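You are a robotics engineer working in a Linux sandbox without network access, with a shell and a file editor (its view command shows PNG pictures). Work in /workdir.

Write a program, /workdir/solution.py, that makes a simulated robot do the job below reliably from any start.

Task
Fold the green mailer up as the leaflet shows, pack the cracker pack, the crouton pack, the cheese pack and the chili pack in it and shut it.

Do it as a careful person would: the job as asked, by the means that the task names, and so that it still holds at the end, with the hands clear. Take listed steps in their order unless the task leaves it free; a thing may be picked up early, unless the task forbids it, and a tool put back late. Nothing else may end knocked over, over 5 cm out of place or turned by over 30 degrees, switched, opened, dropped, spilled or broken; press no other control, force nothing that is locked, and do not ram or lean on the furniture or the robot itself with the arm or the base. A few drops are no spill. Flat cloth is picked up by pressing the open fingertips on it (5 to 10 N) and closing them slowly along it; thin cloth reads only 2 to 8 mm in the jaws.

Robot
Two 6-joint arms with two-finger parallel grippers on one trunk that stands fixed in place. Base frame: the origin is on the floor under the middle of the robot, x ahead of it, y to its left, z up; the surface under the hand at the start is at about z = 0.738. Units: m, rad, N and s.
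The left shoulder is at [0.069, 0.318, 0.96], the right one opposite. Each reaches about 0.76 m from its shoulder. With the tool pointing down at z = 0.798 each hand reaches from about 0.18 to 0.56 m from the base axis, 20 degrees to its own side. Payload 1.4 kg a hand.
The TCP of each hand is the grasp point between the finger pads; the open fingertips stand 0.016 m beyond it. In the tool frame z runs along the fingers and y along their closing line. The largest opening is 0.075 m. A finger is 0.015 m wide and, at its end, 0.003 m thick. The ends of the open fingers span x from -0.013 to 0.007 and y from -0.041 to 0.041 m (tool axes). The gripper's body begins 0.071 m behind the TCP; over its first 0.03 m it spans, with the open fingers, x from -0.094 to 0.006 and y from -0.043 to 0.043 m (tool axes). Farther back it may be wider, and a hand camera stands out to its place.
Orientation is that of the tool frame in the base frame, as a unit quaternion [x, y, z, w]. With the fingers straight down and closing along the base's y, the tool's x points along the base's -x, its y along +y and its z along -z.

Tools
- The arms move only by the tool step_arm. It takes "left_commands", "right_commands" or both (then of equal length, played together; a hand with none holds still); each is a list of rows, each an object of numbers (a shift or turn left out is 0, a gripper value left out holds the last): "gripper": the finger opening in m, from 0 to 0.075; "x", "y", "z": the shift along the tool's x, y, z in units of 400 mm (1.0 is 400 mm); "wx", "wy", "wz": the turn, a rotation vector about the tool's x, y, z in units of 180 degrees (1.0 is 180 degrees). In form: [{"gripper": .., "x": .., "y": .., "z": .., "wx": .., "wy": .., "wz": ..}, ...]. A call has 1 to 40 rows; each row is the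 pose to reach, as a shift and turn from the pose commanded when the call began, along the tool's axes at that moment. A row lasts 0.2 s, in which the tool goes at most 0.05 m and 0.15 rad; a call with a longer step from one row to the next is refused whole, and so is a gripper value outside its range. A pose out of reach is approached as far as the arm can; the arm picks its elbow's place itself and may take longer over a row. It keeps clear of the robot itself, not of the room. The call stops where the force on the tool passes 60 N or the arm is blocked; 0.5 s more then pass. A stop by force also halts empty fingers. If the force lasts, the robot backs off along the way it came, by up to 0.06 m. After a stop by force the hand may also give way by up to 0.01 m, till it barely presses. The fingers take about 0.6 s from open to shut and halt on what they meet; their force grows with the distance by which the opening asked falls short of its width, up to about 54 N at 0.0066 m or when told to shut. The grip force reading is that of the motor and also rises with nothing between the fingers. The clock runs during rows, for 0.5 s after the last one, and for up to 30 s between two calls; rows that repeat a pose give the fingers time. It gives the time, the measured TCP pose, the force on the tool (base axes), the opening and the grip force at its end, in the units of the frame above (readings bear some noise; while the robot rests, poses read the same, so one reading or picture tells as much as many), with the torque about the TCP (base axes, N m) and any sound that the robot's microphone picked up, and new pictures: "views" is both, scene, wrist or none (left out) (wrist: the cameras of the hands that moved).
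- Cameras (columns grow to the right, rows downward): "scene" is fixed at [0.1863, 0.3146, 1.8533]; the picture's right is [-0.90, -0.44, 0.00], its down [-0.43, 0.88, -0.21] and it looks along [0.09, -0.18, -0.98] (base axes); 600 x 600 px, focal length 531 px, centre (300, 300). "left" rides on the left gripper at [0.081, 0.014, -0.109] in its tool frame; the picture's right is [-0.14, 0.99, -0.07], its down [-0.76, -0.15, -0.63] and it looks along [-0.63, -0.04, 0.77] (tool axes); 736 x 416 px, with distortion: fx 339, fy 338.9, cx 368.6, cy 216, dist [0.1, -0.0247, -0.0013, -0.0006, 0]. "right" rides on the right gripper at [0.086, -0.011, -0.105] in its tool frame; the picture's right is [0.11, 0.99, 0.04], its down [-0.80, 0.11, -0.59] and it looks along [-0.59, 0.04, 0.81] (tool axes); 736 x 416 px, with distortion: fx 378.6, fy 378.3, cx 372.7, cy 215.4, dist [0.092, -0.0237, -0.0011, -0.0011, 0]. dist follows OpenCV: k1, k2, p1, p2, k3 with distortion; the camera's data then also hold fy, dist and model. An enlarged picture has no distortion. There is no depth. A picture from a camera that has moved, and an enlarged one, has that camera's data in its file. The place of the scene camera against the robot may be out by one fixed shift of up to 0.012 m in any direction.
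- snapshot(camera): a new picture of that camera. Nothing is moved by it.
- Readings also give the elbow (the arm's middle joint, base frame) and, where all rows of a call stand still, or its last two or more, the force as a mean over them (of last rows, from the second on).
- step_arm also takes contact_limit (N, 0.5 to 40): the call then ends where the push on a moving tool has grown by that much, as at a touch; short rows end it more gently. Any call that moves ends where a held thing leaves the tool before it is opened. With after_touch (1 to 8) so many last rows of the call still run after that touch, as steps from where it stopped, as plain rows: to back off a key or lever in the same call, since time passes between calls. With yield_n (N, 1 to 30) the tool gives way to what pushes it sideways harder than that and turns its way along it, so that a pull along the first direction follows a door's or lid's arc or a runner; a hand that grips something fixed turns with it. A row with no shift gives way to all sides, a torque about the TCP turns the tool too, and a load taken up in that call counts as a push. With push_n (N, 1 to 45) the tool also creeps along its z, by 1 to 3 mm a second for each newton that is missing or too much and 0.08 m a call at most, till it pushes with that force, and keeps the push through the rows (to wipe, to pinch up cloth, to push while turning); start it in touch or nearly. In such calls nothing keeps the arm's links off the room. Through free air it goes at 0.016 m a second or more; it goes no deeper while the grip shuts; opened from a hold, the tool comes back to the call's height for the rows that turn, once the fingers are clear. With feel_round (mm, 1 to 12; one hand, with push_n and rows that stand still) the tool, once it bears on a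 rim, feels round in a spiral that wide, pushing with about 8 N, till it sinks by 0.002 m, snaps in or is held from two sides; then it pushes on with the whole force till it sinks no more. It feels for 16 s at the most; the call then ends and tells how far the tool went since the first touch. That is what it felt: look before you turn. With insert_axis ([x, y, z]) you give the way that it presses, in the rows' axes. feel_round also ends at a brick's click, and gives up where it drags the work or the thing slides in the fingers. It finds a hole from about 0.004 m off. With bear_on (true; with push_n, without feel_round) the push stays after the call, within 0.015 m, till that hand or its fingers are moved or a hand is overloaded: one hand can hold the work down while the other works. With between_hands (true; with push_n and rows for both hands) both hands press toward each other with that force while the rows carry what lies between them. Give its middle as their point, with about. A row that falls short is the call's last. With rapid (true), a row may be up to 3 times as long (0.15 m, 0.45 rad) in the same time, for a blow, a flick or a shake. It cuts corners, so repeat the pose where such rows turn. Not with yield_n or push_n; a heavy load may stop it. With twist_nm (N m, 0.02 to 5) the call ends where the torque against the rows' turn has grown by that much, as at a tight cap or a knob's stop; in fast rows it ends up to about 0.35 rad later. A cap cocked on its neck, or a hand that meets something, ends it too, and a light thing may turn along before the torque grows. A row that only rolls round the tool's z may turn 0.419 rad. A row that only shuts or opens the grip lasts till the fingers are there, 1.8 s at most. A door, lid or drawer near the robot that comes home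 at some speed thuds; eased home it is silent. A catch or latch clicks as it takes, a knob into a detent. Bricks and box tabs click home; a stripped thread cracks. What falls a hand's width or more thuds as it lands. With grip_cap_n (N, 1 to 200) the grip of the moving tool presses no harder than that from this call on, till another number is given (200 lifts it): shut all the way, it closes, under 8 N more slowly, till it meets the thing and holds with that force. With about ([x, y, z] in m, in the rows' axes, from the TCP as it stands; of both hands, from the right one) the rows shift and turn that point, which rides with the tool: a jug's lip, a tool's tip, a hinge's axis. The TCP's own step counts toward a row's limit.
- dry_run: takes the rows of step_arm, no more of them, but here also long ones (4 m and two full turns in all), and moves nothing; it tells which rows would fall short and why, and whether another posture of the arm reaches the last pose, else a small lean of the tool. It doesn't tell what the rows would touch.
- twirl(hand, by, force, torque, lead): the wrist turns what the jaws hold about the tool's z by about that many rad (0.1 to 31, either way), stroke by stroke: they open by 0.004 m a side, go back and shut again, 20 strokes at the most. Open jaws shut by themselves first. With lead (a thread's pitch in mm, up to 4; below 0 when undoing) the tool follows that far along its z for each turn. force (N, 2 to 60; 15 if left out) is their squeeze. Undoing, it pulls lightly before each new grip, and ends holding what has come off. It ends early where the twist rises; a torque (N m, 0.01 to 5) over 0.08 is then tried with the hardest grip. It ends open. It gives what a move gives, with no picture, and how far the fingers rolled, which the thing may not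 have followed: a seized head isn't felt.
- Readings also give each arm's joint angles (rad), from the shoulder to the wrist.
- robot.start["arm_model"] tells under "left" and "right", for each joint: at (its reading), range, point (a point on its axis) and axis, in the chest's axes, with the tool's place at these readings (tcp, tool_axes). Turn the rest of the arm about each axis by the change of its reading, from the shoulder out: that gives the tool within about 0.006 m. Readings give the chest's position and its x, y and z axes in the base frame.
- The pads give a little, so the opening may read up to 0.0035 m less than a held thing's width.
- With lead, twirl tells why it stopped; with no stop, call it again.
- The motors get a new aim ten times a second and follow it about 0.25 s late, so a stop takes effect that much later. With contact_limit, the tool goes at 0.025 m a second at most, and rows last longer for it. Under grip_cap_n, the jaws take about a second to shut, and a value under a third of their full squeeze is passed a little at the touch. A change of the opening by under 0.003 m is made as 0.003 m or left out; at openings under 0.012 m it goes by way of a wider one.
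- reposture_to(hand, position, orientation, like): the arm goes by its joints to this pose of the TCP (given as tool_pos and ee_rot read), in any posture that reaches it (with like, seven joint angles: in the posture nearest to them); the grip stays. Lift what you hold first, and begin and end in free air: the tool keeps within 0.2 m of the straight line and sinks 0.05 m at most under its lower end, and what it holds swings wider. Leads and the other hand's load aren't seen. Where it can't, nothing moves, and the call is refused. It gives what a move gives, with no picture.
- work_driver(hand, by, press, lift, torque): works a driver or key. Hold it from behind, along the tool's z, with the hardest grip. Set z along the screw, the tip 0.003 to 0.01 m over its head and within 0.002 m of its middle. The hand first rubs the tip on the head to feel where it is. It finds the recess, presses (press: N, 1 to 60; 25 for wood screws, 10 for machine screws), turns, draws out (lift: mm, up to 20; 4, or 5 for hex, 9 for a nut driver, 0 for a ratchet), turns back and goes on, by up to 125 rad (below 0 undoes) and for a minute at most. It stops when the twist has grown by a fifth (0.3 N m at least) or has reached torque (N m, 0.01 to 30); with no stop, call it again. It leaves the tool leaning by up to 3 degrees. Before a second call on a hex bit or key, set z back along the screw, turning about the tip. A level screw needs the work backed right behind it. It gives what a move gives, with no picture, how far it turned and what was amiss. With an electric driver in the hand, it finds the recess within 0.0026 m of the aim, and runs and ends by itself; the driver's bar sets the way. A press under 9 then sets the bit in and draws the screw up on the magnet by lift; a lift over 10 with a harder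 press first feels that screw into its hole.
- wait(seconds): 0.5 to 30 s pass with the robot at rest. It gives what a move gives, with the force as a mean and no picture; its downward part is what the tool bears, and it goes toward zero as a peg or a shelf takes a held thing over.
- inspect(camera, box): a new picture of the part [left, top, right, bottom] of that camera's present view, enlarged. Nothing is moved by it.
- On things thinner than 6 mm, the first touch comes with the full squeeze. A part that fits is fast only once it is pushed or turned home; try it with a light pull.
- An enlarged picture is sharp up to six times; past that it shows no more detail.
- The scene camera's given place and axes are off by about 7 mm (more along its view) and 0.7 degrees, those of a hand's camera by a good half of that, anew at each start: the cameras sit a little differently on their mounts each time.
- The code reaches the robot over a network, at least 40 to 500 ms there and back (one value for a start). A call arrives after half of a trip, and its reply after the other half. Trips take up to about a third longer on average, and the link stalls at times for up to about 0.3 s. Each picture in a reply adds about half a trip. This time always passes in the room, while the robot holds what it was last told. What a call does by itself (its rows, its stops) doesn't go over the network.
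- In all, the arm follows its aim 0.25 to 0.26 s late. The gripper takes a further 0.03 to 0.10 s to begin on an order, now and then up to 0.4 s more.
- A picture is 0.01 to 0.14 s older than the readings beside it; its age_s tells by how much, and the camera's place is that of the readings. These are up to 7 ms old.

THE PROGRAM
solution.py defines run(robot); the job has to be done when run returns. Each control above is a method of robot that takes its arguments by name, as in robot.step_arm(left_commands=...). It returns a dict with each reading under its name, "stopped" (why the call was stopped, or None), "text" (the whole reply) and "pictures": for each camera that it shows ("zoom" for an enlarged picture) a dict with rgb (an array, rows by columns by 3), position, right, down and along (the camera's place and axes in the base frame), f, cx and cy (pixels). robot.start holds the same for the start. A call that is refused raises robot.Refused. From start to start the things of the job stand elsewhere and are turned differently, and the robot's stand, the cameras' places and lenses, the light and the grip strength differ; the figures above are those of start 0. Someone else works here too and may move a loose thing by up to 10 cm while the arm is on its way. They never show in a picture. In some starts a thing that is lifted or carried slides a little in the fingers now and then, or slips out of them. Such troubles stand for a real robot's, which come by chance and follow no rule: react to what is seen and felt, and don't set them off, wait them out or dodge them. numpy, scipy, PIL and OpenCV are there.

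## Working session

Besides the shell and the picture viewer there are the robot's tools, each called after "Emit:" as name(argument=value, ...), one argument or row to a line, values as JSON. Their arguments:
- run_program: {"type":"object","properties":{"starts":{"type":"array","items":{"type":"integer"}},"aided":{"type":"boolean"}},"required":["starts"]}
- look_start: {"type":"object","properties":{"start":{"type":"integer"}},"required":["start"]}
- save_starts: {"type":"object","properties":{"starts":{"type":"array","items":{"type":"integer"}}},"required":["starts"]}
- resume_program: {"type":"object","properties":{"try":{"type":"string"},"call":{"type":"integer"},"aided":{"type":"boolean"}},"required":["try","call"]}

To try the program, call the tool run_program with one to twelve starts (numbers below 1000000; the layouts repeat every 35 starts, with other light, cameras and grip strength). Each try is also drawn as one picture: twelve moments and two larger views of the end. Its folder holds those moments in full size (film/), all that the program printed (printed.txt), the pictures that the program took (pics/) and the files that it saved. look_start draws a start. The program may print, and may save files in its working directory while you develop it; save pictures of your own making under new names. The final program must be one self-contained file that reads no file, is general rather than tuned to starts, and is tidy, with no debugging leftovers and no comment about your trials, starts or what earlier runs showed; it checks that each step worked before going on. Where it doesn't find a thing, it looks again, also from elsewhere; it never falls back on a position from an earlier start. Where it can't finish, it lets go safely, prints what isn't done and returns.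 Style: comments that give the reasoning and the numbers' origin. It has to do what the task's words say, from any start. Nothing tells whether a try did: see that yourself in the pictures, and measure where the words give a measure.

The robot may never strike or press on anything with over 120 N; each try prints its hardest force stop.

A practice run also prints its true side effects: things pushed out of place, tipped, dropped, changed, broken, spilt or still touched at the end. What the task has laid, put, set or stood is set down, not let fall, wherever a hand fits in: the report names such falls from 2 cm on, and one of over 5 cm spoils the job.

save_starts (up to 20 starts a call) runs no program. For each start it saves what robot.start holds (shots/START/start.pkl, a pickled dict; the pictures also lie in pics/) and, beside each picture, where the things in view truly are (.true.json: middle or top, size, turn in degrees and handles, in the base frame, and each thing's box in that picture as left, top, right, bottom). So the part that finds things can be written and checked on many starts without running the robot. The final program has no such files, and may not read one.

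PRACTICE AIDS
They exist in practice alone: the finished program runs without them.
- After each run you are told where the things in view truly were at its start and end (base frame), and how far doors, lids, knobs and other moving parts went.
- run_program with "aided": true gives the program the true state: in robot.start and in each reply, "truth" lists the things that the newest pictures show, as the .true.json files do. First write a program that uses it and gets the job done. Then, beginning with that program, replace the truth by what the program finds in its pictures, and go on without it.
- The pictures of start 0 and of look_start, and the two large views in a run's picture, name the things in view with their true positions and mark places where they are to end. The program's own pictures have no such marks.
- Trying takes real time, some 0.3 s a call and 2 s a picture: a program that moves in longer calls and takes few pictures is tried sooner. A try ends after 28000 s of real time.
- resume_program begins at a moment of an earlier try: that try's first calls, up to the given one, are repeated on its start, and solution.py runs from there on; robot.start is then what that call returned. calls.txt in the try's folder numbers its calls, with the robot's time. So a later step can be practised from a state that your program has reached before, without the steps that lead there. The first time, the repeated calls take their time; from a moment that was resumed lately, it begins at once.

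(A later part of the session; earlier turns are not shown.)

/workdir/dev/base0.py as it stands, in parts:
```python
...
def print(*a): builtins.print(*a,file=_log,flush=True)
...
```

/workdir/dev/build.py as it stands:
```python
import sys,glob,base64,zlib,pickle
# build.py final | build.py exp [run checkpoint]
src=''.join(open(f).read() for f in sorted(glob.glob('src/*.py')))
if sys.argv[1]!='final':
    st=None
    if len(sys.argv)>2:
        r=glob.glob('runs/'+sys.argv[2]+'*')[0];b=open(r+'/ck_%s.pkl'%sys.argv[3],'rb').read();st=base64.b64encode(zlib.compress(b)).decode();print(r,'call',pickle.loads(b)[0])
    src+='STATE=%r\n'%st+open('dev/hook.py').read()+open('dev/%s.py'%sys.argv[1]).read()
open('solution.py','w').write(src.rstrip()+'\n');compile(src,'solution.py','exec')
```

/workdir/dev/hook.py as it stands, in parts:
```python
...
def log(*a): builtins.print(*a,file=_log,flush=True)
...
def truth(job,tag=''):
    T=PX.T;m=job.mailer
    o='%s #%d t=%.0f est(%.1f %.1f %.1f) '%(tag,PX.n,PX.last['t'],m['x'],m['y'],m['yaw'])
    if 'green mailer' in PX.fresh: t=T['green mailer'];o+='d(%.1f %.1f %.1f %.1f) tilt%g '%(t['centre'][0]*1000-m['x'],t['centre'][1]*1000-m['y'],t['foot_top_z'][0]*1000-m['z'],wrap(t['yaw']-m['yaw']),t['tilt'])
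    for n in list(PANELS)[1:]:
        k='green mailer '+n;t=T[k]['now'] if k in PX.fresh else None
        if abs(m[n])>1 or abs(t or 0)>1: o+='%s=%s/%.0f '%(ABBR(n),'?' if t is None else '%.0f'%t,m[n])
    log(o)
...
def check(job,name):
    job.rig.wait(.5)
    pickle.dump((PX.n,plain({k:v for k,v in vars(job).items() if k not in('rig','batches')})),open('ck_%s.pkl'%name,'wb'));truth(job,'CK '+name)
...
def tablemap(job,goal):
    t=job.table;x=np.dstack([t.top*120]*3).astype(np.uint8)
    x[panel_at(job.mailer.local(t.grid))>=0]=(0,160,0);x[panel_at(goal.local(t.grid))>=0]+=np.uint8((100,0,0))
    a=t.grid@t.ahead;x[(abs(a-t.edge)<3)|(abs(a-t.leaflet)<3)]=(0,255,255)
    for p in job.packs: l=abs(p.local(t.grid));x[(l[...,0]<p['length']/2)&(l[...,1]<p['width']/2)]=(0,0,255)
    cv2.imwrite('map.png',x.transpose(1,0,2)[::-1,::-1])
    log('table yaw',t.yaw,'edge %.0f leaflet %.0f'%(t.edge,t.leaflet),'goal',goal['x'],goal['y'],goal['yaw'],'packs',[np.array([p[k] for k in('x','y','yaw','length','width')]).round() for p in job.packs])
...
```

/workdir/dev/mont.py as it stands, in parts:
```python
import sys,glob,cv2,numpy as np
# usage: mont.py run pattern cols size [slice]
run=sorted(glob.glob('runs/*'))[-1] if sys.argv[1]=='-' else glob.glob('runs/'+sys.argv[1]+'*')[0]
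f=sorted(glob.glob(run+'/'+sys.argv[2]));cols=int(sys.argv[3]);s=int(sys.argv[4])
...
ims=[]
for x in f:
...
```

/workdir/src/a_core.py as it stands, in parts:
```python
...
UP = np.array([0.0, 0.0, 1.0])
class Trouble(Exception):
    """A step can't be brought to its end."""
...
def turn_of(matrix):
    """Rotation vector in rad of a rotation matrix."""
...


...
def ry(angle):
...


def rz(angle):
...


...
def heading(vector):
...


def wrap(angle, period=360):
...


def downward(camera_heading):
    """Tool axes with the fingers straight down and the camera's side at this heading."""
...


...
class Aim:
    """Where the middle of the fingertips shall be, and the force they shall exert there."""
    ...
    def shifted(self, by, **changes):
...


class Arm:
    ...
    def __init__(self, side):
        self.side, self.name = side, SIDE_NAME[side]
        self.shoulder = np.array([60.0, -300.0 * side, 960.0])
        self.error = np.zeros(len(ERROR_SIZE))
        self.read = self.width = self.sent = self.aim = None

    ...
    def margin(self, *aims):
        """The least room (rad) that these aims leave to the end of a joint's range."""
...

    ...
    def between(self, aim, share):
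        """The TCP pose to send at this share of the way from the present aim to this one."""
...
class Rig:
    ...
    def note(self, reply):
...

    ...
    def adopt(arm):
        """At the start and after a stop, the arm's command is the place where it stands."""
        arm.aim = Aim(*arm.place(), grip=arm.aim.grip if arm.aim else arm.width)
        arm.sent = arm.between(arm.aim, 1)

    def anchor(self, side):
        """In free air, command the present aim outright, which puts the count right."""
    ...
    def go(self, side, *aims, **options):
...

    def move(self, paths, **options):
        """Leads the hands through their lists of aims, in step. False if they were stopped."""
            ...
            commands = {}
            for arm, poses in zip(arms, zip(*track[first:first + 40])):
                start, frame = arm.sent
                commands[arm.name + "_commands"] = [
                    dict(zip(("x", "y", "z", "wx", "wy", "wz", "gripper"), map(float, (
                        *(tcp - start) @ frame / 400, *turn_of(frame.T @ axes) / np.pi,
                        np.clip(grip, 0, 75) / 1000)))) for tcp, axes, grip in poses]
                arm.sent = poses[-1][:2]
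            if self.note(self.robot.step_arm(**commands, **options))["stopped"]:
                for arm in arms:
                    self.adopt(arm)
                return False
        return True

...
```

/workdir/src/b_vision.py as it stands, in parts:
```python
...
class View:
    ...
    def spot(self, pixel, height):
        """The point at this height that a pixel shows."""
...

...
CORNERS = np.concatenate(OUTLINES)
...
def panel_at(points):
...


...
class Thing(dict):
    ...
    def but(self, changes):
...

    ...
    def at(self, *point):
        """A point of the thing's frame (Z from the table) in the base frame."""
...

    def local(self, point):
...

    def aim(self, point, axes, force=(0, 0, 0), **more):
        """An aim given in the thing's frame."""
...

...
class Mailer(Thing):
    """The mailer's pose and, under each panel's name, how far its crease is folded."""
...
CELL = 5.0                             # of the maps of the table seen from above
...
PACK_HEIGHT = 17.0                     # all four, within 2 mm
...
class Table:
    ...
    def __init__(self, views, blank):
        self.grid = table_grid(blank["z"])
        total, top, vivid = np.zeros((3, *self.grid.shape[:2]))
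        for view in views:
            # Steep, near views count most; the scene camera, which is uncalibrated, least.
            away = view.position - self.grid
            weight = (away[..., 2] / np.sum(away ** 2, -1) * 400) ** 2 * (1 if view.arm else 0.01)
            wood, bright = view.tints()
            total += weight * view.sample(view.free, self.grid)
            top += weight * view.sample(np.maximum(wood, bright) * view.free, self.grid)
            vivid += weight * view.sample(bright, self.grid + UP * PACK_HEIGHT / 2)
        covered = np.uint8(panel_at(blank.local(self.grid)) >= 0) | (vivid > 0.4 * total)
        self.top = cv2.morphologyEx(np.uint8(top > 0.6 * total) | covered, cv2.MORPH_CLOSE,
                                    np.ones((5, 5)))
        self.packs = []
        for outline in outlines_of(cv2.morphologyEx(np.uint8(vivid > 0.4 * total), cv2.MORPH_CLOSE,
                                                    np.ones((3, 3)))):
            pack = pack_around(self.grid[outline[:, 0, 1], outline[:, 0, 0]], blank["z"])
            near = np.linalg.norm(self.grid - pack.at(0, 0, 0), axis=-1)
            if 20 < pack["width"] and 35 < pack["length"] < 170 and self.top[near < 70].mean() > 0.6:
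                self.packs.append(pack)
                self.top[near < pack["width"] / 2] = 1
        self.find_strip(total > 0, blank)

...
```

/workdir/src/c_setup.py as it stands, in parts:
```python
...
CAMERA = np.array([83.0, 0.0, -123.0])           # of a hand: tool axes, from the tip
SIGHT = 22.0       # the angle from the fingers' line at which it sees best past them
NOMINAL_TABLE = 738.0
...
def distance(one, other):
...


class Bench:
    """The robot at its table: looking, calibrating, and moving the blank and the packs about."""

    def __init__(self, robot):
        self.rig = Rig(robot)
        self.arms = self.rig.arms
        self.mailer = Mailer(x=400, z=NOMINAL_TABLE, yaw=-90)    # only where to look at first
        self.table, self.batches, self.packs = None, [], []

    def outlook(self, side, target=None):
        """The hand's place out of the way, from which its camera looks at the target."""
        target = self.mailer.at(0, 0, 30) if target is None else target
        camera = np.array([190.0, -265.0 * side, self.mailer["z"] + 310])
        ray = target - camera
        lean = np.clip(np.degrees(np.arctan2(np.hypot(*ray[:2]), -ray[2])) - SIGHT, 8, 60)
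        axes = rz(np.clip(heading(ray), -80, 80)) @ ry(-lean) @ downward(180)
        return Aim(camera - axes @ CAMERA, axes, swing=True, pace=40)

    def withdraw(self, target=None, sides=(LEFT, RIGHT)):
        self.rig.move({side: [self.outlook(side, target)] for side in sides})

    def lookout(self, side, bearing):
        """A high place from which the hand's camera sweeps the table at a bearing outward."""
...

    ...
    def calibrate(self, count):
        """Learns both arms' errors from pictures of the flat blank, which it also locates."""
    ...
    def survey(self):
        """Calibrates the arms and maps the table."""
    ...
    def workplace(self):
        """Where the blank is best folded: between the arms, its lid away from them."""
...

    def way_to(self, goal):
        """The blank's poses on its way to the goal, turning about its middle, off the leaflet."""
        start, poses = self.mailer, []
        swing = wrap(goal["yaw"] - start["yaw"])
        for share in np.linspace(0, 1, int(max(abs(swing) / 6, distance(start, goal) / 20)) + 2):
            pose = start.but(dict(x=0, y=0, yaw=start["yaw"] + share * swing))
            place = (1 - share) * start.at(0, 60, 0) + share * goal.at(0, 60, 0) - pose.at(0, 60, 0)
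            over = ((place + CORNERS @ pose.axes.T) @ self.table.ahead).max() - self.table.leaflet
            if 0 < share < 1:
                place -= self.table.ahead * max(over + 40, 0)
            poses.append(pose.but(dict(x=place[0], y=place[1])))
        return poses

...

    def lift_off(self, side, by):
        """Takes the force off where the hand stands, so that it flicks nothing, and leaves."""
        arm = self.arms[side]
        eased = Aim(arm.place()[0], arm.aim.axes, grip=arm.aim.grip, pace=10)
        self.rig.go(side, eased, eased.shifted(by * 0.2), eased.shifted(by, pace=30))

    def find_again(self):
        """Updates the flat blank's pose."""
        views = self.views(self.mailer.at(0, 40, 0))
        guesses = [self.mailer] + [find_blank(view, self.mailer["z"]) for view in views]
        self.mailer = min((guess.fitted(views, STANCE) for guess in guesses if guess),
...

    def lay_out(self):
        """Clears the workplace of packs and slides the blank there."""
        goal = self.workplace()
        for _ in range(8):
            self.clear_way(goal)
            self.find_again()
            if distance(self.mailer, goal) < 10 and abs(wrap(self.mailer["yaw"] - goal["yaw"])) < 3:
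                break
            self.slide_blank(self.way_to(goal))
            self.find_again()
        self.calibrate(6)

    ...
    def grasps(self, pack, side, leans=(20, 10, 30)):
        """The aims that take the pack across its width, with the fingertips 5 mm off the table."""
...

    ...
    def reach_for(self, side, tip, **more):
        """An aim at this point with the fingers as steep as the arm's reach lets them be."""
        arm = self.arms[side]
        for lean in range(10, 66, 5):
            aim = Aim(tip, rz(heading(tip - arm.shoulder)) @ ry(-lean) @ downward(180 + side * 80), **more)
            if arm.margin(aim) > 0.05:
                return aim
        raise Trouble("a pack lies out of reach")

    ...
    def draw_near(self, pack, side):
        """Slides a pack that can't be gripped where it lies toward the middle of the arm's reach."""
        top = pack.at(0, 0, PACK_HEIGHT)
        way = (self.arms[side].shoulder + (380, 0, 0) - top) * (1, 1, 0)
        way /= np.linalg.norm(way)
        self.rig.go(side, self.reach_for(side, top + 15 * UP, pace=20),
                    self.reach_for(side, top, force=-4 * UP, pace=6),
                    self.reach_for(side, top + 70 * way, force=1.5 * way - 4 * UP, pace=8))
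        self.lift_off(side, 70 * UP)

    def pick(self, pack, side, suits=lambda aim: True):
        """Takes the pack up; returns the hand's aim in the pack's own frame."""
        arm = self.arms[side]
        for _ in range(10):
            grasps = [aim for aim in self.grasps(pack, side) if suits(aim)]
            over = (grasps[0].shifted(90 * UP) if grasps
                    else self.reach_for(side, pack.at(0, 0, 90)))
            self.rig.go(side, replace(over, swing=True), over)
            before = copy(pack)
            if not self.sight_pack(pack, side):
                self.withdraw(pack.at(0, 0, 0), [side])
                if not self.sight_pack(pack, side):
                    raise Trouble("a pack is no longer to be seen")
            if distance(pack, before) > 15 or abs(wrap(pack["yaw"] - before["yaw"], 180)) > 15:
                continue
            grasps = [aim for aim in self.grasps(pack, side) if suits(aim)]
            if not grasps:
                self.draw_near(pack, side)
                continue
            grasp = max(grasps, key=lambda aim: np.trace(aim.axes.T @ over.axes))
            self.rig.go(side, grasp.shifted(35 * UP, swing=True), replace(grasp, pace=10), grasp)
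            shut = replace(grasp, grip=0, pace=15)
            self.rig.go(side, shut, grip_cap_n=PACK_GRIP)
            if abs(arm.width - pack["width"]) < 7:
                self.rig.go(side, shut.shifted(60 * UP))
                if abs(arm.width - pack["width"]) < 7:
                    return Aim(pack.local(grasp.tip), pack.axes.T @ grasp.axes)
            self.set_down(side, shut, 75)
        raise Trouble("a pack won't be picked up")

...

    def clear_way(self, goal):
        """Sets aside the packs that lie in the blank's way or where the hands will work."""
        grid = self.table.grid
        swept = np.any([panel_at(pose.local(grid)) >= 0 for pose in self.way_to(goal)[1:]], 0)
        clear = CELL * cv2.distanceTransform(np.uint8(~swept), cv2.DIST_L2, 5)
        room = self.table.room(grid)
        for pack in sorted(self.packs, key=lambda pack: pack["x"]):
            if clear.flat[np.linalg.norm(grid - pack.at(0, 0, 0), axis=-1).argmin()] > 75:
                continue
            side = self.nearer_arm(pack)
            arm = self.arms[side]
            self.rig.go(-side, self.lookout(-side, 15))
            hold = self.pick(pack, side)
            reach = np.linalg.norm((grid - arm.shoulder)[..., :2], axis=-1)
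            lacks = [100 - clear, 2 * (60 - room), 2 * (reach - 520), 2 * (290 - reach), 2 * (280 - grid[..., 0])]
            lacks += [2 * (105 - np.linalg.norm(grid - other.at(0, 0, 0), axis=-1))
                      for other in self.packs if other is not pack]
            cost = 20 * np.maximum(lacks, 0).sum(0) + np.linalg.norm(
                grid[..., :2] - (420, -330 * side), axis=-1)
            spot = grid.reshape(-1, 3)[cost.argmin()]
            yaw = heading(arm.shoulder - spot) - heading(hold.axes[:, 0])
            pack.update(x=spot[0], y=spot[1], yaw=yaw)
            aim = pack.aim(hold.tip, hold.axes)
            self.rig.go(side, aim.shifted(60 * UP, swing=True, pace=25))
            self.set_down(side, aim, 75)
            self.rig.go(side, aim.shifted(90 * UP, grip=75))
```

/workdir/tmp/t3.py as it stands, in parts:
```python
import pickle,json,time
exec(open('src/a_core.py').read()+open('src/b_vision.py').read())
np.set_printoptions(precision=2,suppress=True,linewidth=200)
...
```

View /workdir/tmp/z.png

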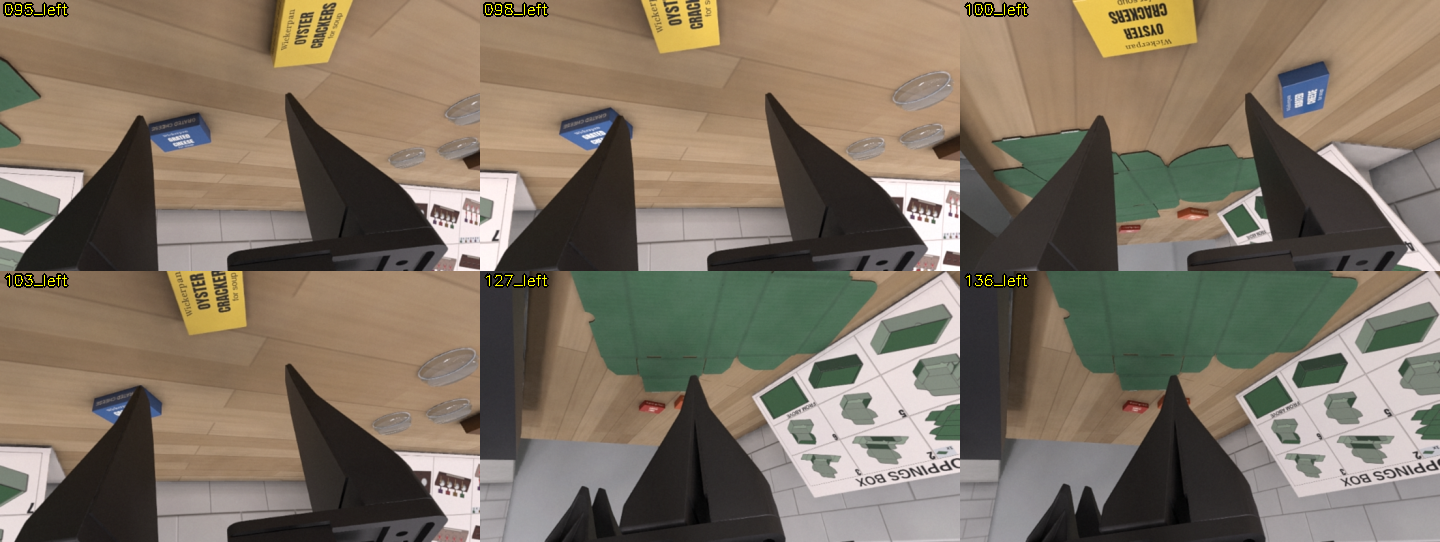

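```bash
cd /workdir
python3 - <<'E'
s=open('src/a_core.py').read()
s=s.replace('''            if self.note(self.robot.step_arm(**commands, **options))["stopped"]:
''','''            reply = self.note(self.robot.step_arm(**commands, **options))
            if reply["stopped"] or "out of reach" in reply["text"]:
''')
s=s.replace('''        arm.sent = arm.between(arm.aim, 1)
''','''        arm.sent, arm.adrift = arm.between(arm.aim, 1), True
''').replace("self.sent = self.aim = None","self.sent = self.aim = self.adrift = None")
s=s.replace('''        arm = self.arms[side]
        try:
            self.note(self.robot.reposture_to(
                hand=arm.name, position=(arm.sent[0] / 1000).tolist(),
                orientation=Rotation.from_matrix(arm.sent[1]).as_quat().tolist()))
        except''','''        arm = self.arms[side]
        try:
            if arm.adrift:
                self.note(self.robot.reposture_to(
                    hand=arm.name, position=(arm.sent[0] / 1000).tolist(),
                    orientation=Rotation.from_matrix(arm.sent[1]).as_quat().tolist()))
            arm.adrift = False
        except''')
open('src/a_core.py','w').write(s)
s=open('src/c_setup.py').read()
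s=s.replace("SIGHT = 22.0       # the angle from the fingers' line at which it sees best past them","SIGHT = 30.0       # the angle from the fingers' line at which it sees best between them")
s=s.replace("axes, swing=True, pace=40)","axes, grip=75, swing=True, pace=40)")
s=s.replace('''        self.rig.move({side: [self.outlook(side, target)] for side in sides})
''','''        self.rig.move({side: [self.outlook(side, target)] * 2 for side in sides})
        for side in sides:
            self.rig.anchor(side)
''').replace('''        target = self.mailer.at(0, 0, 30) if target is None else target
        self.rig.move({side: [self.outlook(side, target)] * 2 for side in self.arms})
''','''        self.withdraw(target)
''')
a=s.index("    def way_to(self");b=s.index("    def lift_off")
s=s[:a]+'''    def nudge_blank(self, point, way, poses):
        """Pushes the blank's edge at this point with a fingertip, so that it takes the poses."""
        def path(side, bearing, lean):
            aims = []
            for pose, back in [(poses[0], 16)] + [(pose, 3) for pose in poses]:
                tip = pose.at(*(point - back * way))
                out = heading(tip - self.arms[side].shoulder)
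                axes = rz(out) @ ry(-lean) @ rz(-out) @ pose.axes @ downward(heading(way) + bearing)
                aims.append(Aim(tip, axes, pose.axes @ way * 1.2 * bool(aims) - 2 * UP, pace=9))
            return min(self.arms[side].margin(*aims), 0.2) - lean / 300, side, aims

        # Any side of the fingers may lead but their sloping one, which would ride up.
        _, side, aims = max((path(side, bearing, lean) for side in self.arms for lean in (0, 10, 20)
                             for bearing in (90, -90, 45, -45, 0)), key=lambda option: option[0])
        self.rig.move({side: [aims[0].shifted(70 * UP, force=0 * UP, swing=True, pace=40)],
                       -side: [self.lookout(-side, 15)]})
        self.rig.go(side, aims[0].shifted(10 * UP, force=0 * UP, pace=20), aims[0], *aims)
        self.lift_off(side, 70 * UP)

'''+s[b:]
a=s.index("        for _ in range(8):\n            self.clear_way");b=s.index("        self.calibrate(6)")
s=s[:a]+'''        for _ in range(25):
            pushes = plan_pushes(self.mailer, goal, self.table)
            if self.clear_way([pose for push in pushes for pose in push[2]] + [goal],
                              pushes[0][2] if pushes else [self.mailer]):
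                self.find_again()
            elif pushes:
                self.nudge_blank(*pushes[0])
                self.find_again()
            else:
                break
'''+s[b:]
s=s.replace('''class Bench:''','''def plan_pushes(blank, goal, table):
    """A few pushes on its edges that bring the flat blank to the goal: (point, way, poses).

    A fingertip slides on the board as easily as the board on the table, so it can't be dragged.
    Pushed slowly, its middle (60 mm toward the lid) goes along the force, and it turns by the
    force's lever over the square of its radius of gyration (150 mm). Places are complex here."""
    def pose_of(thing):
        return complex(*thing.at(0, 60, 0)[:2]), np.exp(1j * np.radians(thing["yaw"]))

    def miss(place, spin):
        return np.hypot(abs(place - end), 170 * np.angle(spin / end_spin))

    edges = [(233.8, 180), (233.8 + 50j, 180), (205 + 59.5j, -90), (205 - 59.5j, 90),
             (159.5 + 95j, 180), (159.5 - 95j, 180), (30 - 126.4j, 90), (85 - 126.4j, 90),
             (146 + 205j, 180), (87.7 + 278j, 180), (45 + 309.6j, -90)]
    edges += [(-np.conj(point), 180 - normal) for point, normal in edges]
    points, ways = np.array([(point - 60j, np.exp(1j * np.radians(normal + slant)))
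                             for point, normal in edges for slant in (-14, 0, 14)]).T[..., None]
    curl = (np.conj(points) * ways).imag / 150 ** 2 + 1e-9
    spins = np.exp(1j * curl * np.r_[0:40:8, 40:161:15] / abs(ways + 1j * curl * points))
    shifts = ways * (spins - 1) / (1j * curl)
    hull = cv2.convexHull(np.float32(CORNERS[:, :2]))[:, 0] @ (1, 1j) - 60j
    ahead = np.exp(-1j * np.radians(table.yaw))
    (end, end_spin), start = pose_of(goal), pose_of(blank)
    # It may come within 15 mm of the leaflet, or stay as near as it is.
    limit = max(table.leaflet - 15, ((start[0] + start[1] * hull) * ahead).real.max() + 1)
    beam, best = [(*start, [])], (miss(*start), [])
    for depth in range(1, 7):
        place, spin = np.array([state[:2] for state in beam]).T[..., None, None]
        place, spin = place + spin * shifts, spin * spins
        finger = place + spin * (points - 12 * ways)
        allowed = (((finger * ahead).real > table.edge + 15) & (finger.real > 205)
                   & ((finger * ahead).real < table.leaflet - 60)
                   & ((place * ahead).real > table.edge + 90)
                   & (((place[..., None] + spin[..., None] * hull) * ahead).real.max(-1) < limit))
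        allowed = np.any([np.logical_and.accumulate(allowed & (abs(abs(finger - shoulder) - 385) < 175), -1)
                          for shoulder in (60 + 300j, 60 - 300j)], 0)
        misses = np.where(allowed, miss(place, spin), np.inf)
        misses[..., 0] = np.inf
        order = np.argsort(misses, None)[:np.isfinite(misses).sum()]
        if not len(order):
            break
        kinds = (np.round(place / 20) + 1000 * np.round(np.angle(spin) / 0.1)).flat[order]
        kept = order[np.sort(np.unique(kinds, return_index=True)[1])[:150]]
        beam = [(place[b, k, n], spin[b, k, n], beam[b][2] + [(k, place[b, k, :n + 1], spin[b, k, :n + 1])])
                for b, k, n in zip(*np.unravel_index(kept, misses.shape))]
        # One more push has to gain 7 mm, and a miss of 8 mm is as good as none.
        best = min(best, (max(miss(*beam[0][:2]), 8) + 7 * depth, beam[0][2]), key=lambda plan: plan[0])
    return [(np.array([points[k, 0].real, points[k, 0].imag + 60, 0]),
             np.array([ways[k, 0].real, ways[k, 0].imag, 0]),
             [blank.but(dict(x=p.real, y=p.imag, yaw=np.angle(s, deg=True)))
              for p, s in zip(places - 60j * turns, turns)]) for k, places, turns in best[1]]


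class Bench:''')
s=s.replace('''            over = (grasps[0].shifted(90 * UP) if grasps
                    else self.reach_for(side, pack.at(0, 0, 90)))
''','''            over = grasps[0] if grasps else self.reach_for(side, pack.at(0, 0, PACK_HEIGHT), grip=75)
            over = over.shifted(over.axes @ (22, 0, -85))
''')
s=s.replace('''            if abs(arm.width - pack["width"]) < 7:
                self.rig.go(side, shut.shifted(60 * UP))
                if abs(arm.width - pack["width"]) < 7:''','''            if self.holds(pack, side):
                self.rig.go(side, shut.shifted(30 * UP))
                if self.holds(pack, side):''')
s=s.replace('''    def pick(self''','''    def holds(self, pack, side):
        """Pads and carton give, so the jaws read up to 7 mm less than the pack's width."""
        return -12 < self.arms[side].width - pack["width"] < 5

    def pick(self''')
s=s.replace("self.rig.go(side, grasp.shifted(35 * UP, swing=True), replace(grasp, pace=10), grasp)","self.rig.go(side, grasp.shifted(30 * UP, swing=True), replace(grasp, pace=10), grasp)")
a=s.index("        top = pack.at(0, 0, PACK_HEIGHT)\n");b=s.index("    def holds")
s=s[:a]+'''        way = (self.arms[side].shoulder + (380, 0, 0) - pack.at(0, 0, 0)) * (1, 1, 0)
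        way /= np.linalg.norm(way)
        # The leaning fingers are laid over its far edge, which they hook.
        rim = min(np.array([pack["length"], pack["width"]]) / 2 / np.abs(way @ pack.axes + 1e-6)[:2])
        hook = pack.at(0, 0, PACK_HEIGHT - 5) - (rim + 14) * way
        self.rig.go(side, self.reach_for(side, hook + 25 * UP, pace=20),
                    self.reach_for(side, hook, force=-1.5 * UP, pace=6),
                    self.reach_for(side, hook + 90 * way, force=way - 1.5 * UP, pace=8))
        self.lift_off(side, 70 * UP)

'''+s[b:]
s=s.replace('''            if arm.margin(aim) > 0.05:
                return aim
        raise Trouble("a pack lies out of reach")''','''            if arm.margin(aim) > 0.05:
                break
        return aim''')
s=s.replace('''    def clear_way(self, goal):
        """Sets aside the packs that lie in the blank's way or where the hands will work."""
        grid = self.table.grid
        swept = np.any([panel_at(pose.local(grid)) >= 0 for pose in self.way_to(goal)[1:]], 0)
        clear = CELL * cv2.distanceTransform(np.uint8(~swept), cv2.DIST_L2, 5)
        room = self.table.room(grid)
        for pack in sorted(self.packs, key=lambda pack: pack["x"]):
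            if clear.flat[np.linalg.norm(grid - pack.at(0, 0, 0), axis=-1).argmin()] > 75:
                continue
''','''    def clear_way(self, route, next_poses):
        """Sets the packs that lie near the blank's next poses aside, off all its route.

        Tells whether there were any."""
        def clearance(poses):
            swept = np.any([panel_at(pose.local(grid)) >= 0 for pose in poses], 0)
            return CELL * cv2.distanceTransform(np.uint8(~swept), cv2.DIST_L2, 5)

        grid = self.table.grid
        clear, soon, room = clearance(route), clearance(next_poses), self.table.room(grid)
        near = [pack for pack in self.packs if pack["moves"] < 3
                and soon.flat[np.linalg.norm(grid - pack.at(0, 0, 0), axis=-1).argmin()] < 75]
        for pack in sorted(near, key=lambda pack: pack["x"]):
''')
s=s.replace("lacks = [100 - clear","lacks = [110 - clear").replace("pack.update(x=spot[0], y=spot[1], yaw=yaw)",'pack.update(x=spot[0], y=spot[1], yaw=yaw, moves=pack["moves"] + 1)')
s=s.replace("self.rig.go(side, aim.shifted(60 * UP, swing=True, pace=25))","self.rig.go(side, aim.shifted(40 * UP, swing=True, pace=25))")
s=s.rstrip()+"\n        return bool(near)\n\n\n"
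open('src/c_setup.py','w').write(s)
s=open('src/b_vision.py').read()
s=s.replace('''            if 20 < pack["width"] and 35 < pack["length"] < 170 and self.top[near < 70].mean() > 0.6:''','''            if (20 < pack["width"] and 35 < pack["length"] < 125 and self.top[near < 70].mean() > 0.6
                    and np.linalg.norm(blank.local(pack.at(0, 0, 0))) < 620):''')
open('src/b_vision.py','w').write(s)
E
cat > tmp/t4.py <<'E'
import glob,time
exec(''.join(open(f).read() for f in sorted(glob.glob('src/*.py'))))
class T: pass
rng=np.random.default_rng(0)
for name,x,y,yaw,ty,edge in((0,286,143,-90,2,170),(2,499,114,137,0,240),(3,469,107,-72,16,350),(5,409,-3,-145,-30,190),(6,360,224,-65,16,250),(8,374,178,-50,-4,205),(17,529,104,45,-5,335),(10,348,-15,-67,-1,165),(13,461,229,-83,0,295),(15,415,97,-128,-15,240)):
    t=T();t.yaw=ty;t.ahead=rz(ty)[:,0];t.edge=edge;t.leaflet=edge+500
    b=Bench.__new__(Bench);b.table=t;b.mailer=m=Mailer(x=x,y=y,z=740,yaw=yaw);g=b.workplace();t0=time.time();n=[]
    for i in range(20):
        p=plan_pushes(m,g,t)
        if not p: break
        n.append(len(p));pt,w,ps=p[0];c=ps[-1].at(*pt);m=ps[-1].but(dict(yaw=ps[-1]['yaw']+rng.normal()*np.linalg.norm(c-ps[0].at(*pt))*.03));d=c-m.at(*pt)+rng.normal(size=3)*2;m['x']+=d[0];m['y']+=d[1]
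    print(name,'goal',g['x'],g['y'],g['yaw'],n,'end %.0f %.1f'%(distance(m,g),wrap(m['yaw']-g['yaw'])),'%.1fs'%(time.time()-t0))
E
python3 tmp/t4.py
```

```text
0 goal 330 0 -90 [1] end 7 1.2 0.4s
2 goal 345 0 -90 [5, 4, 3, 3, 2, 1, 1] end 10 -2.1 1.4s
3 goal 465 0 -85 [2, 1] end 4 -2.9 0.5s
5 goal 395 0 -90 [3, 2, 1, 1] end 4 1.1 0.8s
6 goal 365 0 -85 [2, 2, 1] end 5 -0.1 0.6s
8 goal 365 0 -90 [3, 2, 2, 1] end 7 -1.0 0.9s
17 goal 425 0 -90 [6, 6, 4] end 74 68.6 0.4s
10 goal 325 0 -90 [2, 1] end 5 1.7 0.5s
13 goal 375 0 -90 [3, 2, 2, 1, 1] end 5 0.4 1.0s
15 goal 355 0 -95 [2, 1] end 8 -4.2 0.5s
```

```bash
cd /workdir; python3 - <<'E'
s=open('src/c_setup.py').read()
a=s.index("        allowed = (((finger");b=s.index("        misses = np.where")
s=s[:a]+'''        depth_of = (finger * ahead).real
        allowed = ((finger.real > 205) & (depth_of < table.leaflet - 60)
                   & ((place * ahead).real > table.edge + 70)
                   & (((place[..., None] + spin[..., None] * hull) * ahead).real.max(-1) < limit))
        # All through a push, one arm reaches the finger's place, either on the table or off it.
        allowed = np.any([np.logical_and.accumulate(
            allowed & ground & (abs(abs(finger - shoulder) - 392) < 182), -1)
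            for shoulder in (60 + 300j, 60 - 300j)
            for ground in (depth_of > table.edge + 15, depth_of < table.edge - 35)], 0)
'''+s[b:]
s=s.replace('''                tip = pose.at(*(point - back * way))
''','''                tip = pose.at(*(point - back * way))
                tip -= 12 * UP * (tip @ self.table.ahead < self.table.edge - 15)   # an overhang droops
''')
open('src/c_setup.py','w').write(s)
E
python3 tmp/t4.py; cat > dev/f1.py <<'E'
def main(job):
    job.survey();truth(job,'survey');tablemap(job,job.workplace());check(job,'survey')
    fa=job.find_again;nb=job.nudge_blank
    def f(self): fa();truth(job,'found')
    def n(self,p,w,ps): log('push',p,w,'expect %.0f %.0f %.1f'%(ps[-1]['x'],ps[-1]['y'],ps[-1]['yaw']));nb(p,w,ps)
    Bench.find_again=f;Bench.nudge_blank=n
    sp=Bench.sight_pack
    def sp2(self,p,side): r=sp(self,p,side);log('pack',PX.n,r,np.array([p[k] for k in('x','y','yaw','length','width')]));return r
    Bench.sight_pack=sp2
    job.lay_out()
    for b in job.batches:
        E=np.array([np.r_[v.position+v.axes@p,np.degrees(turn_of(v.axes@A@(b[0][0].axes@b[0][2]).T))*10] for v,p,A in b]);log(len(b),E.std(0))
    job.withdraw();check(job,'laid')
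E
python3 dev/build.py f1
```

```text
0 goal 330 0 -90 [1] end 7 1.2 0.4s
2 goal 345 0 -90 [5, 4, 3, 3, 2, 1, 1, 1] end 9 1.9 1.7s
3 goal 465 0 -85 [2, 1, 1] end 3 -0.9 0.7s
5 goal 395 0 -90 [3, 2, 1] end 11 1.4 0.7s
6 goal 365 0 -85 [2, 2, 1] end 11 1.6 0.7s
8 goal 365 0 -90 [3, 2, 2, 1] end 5 -1.0 0.9s
17 goal 425 0 -90 [6, 5, 4, 3, 2, 2, 2, 1] end 8 3.1 1.6s
10 goal 325 0 -90 [2, 1] end 2 -0.1 0.6s
13 goal 375 0 -90 [3, 2, 1, 1] end 8 -0.9 0.9s
15 goal 355 0 -95 [2, 1, 1] end 3 0.4 0.8s
```

Emit:
run_program(
  starts=[8],
  aided=true,
)

```text
start 8: the program ran to its end; ended at 248 s after 127 calls; force stops 0; side effects: none; picture: runs/018_start8/film.png
truly, at the start (base frame, m): green mailer middle [0.374, 0.178, 0.75], turned -50.0 degrees; cracker pack middle [0.361, -0.101, 0.757], turned 89.0 degrees; green mailer inside top [0.377, 0.18, 0.751], turned -50.0 degrees; crouton pack middle [0.461, 0.555, 0.757], turned -126.0 degrees; cheese pack middle [0.566, 0.522, 0.757], turned -176.0 degrees; chili pack middle [0.421, -0.282, 0.757], turned 89.0 degrees; green mailer left outer wall middle [0.287, 0.281, 0.75], turned to 0.0 degrees (shut 90.0, open 0.0); green mailer left wall top middle [0.265, 0.308, 0.75], turned to 0.0 degrees (shut 90.0, open 0.0); green mailer left front ear middle [0.219, 0.216, 0.75], turned to -0.0 degrees (shut 90.0, open 0.0); green mailer left inner wall middle [0.243, 0.334, 0.75], turned to 0.0 degrees (shut 90.0, open 0.0); green mailer left back ear middle [0.363, 0.337, 0.75], turned to 0.0 degrees (shut 90.0, open 0.0); green mailer front wall middle [0.301, 0.116, 0.75], turned to 0.0 degrees (shut 90.0, open 0.0); green mailer right front ear middle [0.384, 0.019, 0.75], turned to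 -0.0 degrees (shut 90.0, open 0.0); green mailer back wall middle [0.447, 0.239, 0.75], turned to -0.0 degrees (shut 90.0, open 0.0); green mailer left lid wing middle [0.446, 0.389, 0.75], turned to 0.0 degrees (shut 90.0, open 0.0); green mailer right outer wall middle [0.461, 0.074, 0.75], turned to 0.0 degrees (shut 90.0, open 0.0)
truly, at the end (base frame, m): green mailer middle [0.365, 0.003, 0.75], turned -86.0 degrees; cracker pack middle [0.42, -0.402, 0.757], turned -13.0 degrees; green mailer inside top [0.369, 0.003, 0.751], turned -86.0 degrees; crouton pack middle [0.461, 0.555, 0.757], turned -126.0 degrees; cheese pack middle [0.566, 0.522, 0.757], turned -176.0 degrees; chili pack middle [0.494, -0.327, 0.757], turned 176.0 degrees; green mailer right front ear middle [0.28, -0.132, 0.75], turned to 0.0 degrees (shut 90.0, open 0.0); green mailer left front ear middle [0.263, 0.125, 0.75], turned to 0.0 degrees (shut 90.0, open 0.0); green mailer left wall top middle [0.354, 0.172, 0.75], turned to -0.0 degrees (shut 90.0, open 0.0); green mailer left inner wall middle [0.352, 0.206, 0.75], turned to -0.0 degrees (shut 90.0, open 0.0); green mailer left outer wall middle [0.356, 0.137, 0.75], turned to 0.0 degrees (shut 90.0, open 0.0); green mailer right wall top middle [0.377, -0.167, 0.75], turned to -0.0 degrees (shut 90.0, open 0.0); green mailer right outer wall middle [0.374, -0.132, 0.75], turned to 0.0 degrees (shut 90.0, open 0.0); green mailer right inner wall middle [0.379, -0.201, 0.75], turned to 0.0 degrees (shut 90.0, open 0.0); green mailer front wall middle [0.27, -0.004, 0.75], turned to -0.0 degrees (shut 90.0, open 0.0); green mailer left back ear middle [0.451, 0.137, 0.75], turned to 0.0 degrees (shut 90.0, open 0.0)
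truly, parts that move: green mailer left outer wall turns from 90 (shut) to 0 (open) degrees: 0 at the start, 0 to 0 on the way, 0 at the end; green mailer left wall top turns from 90 (shut) to 0 (open) degrees: 0 at the start, 0 to 0 on the way, -0 at the end; green mailer left front ear turns from 90 (shut) to 0 (open) degrees: -0 at the start, -0 to -0 on the way, 0 at the end; green mailer left inner wall turns from 90 (shut) to 0 (open) degrees: 0 at the start, 0 to 0 on the way, -0 at the end; green mailer left back ear turns from 90 (shut) to 0 (open) degrees: 0 at the start, 0 to 0 on the way, 0 at the end; green mailer front wall turns from 90 (shut) to 0 (open) degrees: 0 at the start, 0 to 0 on the way, -0 at the end; green mailer right front ear turns from 90 (shut) to 0 (open) degrees: -0 at the start, -0 to -0 on the way, 0 at the end; green mailer back wall turns from 90 (shut) to 0 (open) degrees: -0 at the start, -0 to -0 on the way, -0 at the end
```

```bash
cd /workdir; cat runs/018*/log.txt
```

```text
survey #49 t=79 est(376.5 177.7 -50.4) d(-2.5 0.3 -3.4 0.4) tilt0 
table yaw -4 edge 208 leaflet 704 goal 365 0 -90 packs [array([469., 562.,  53., 118.,  65.]), array([578., 530., 180.,  75.,  70.]), array([ 362., -102.,   90.,   75.,   55.]), array([ 418., -300.,   90.,   90.,   45.])]
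CK survey #50 t=82 est(376.5 177.7 -50.4) d(-2.5 0.3 -3.4 0.4) tilt0 
pack 53 True [ 364.6 -100.2   85.2   74.3   44. ]
found #64 t=108 est(377.2 176.5 -50.8) d(-3.2 1.5 -3.4 0.8) tilt0 
push [205.   59.5   0. ] [ 0.2 -1.   0. ] expect 337 168 -71.6
found #70 t=124 est(332.7 171.6 -70.1) d(-3.7 -0.6 -3.4 0.1) tilt0 
push [-87.7 278.    0. ] [ 1.  -0.2  0. ] expect 326 152 -89.6
found #76 t=141 est(329.7 141.9 -88.3) d(-2.7 0.1 -3.4 0.3) tilt0 
pack 79 True [ 417.7 -283.3   88.6   51.6   36.5]
pack 81 True [ 417.1 -282.    88.3   52.1   36.7]
found #92 t=170 est(329.8 141.2 -88.2) d(-2.8 0.8 -3.4 0.2) tilt0 
push [-233.8    0.     0. ] [1.  0.2 0. ] expect 370 1 -87.6
found #98 t=185 est(366.4 2.9 -86.9) d(-1.4 0.1 -3.4 0.9) tilt0 
16 [0.7 0.7 0.6 0.8 1.  0.9]
12 [0.5 0.8 0.5 1.  1.2 1.3]
CK laid #127 t=248 est(366.6 2.0 -86.8) d(-1.6 1.0 -3.1 0.8) tilt0 
real 224 cpu 25
```

```bash
cd /workdir; python3 dev/mont.py 018 'film/*.png' 3 500 1,3,4,5,7,9
```

```text
runs/018_start8 6
```

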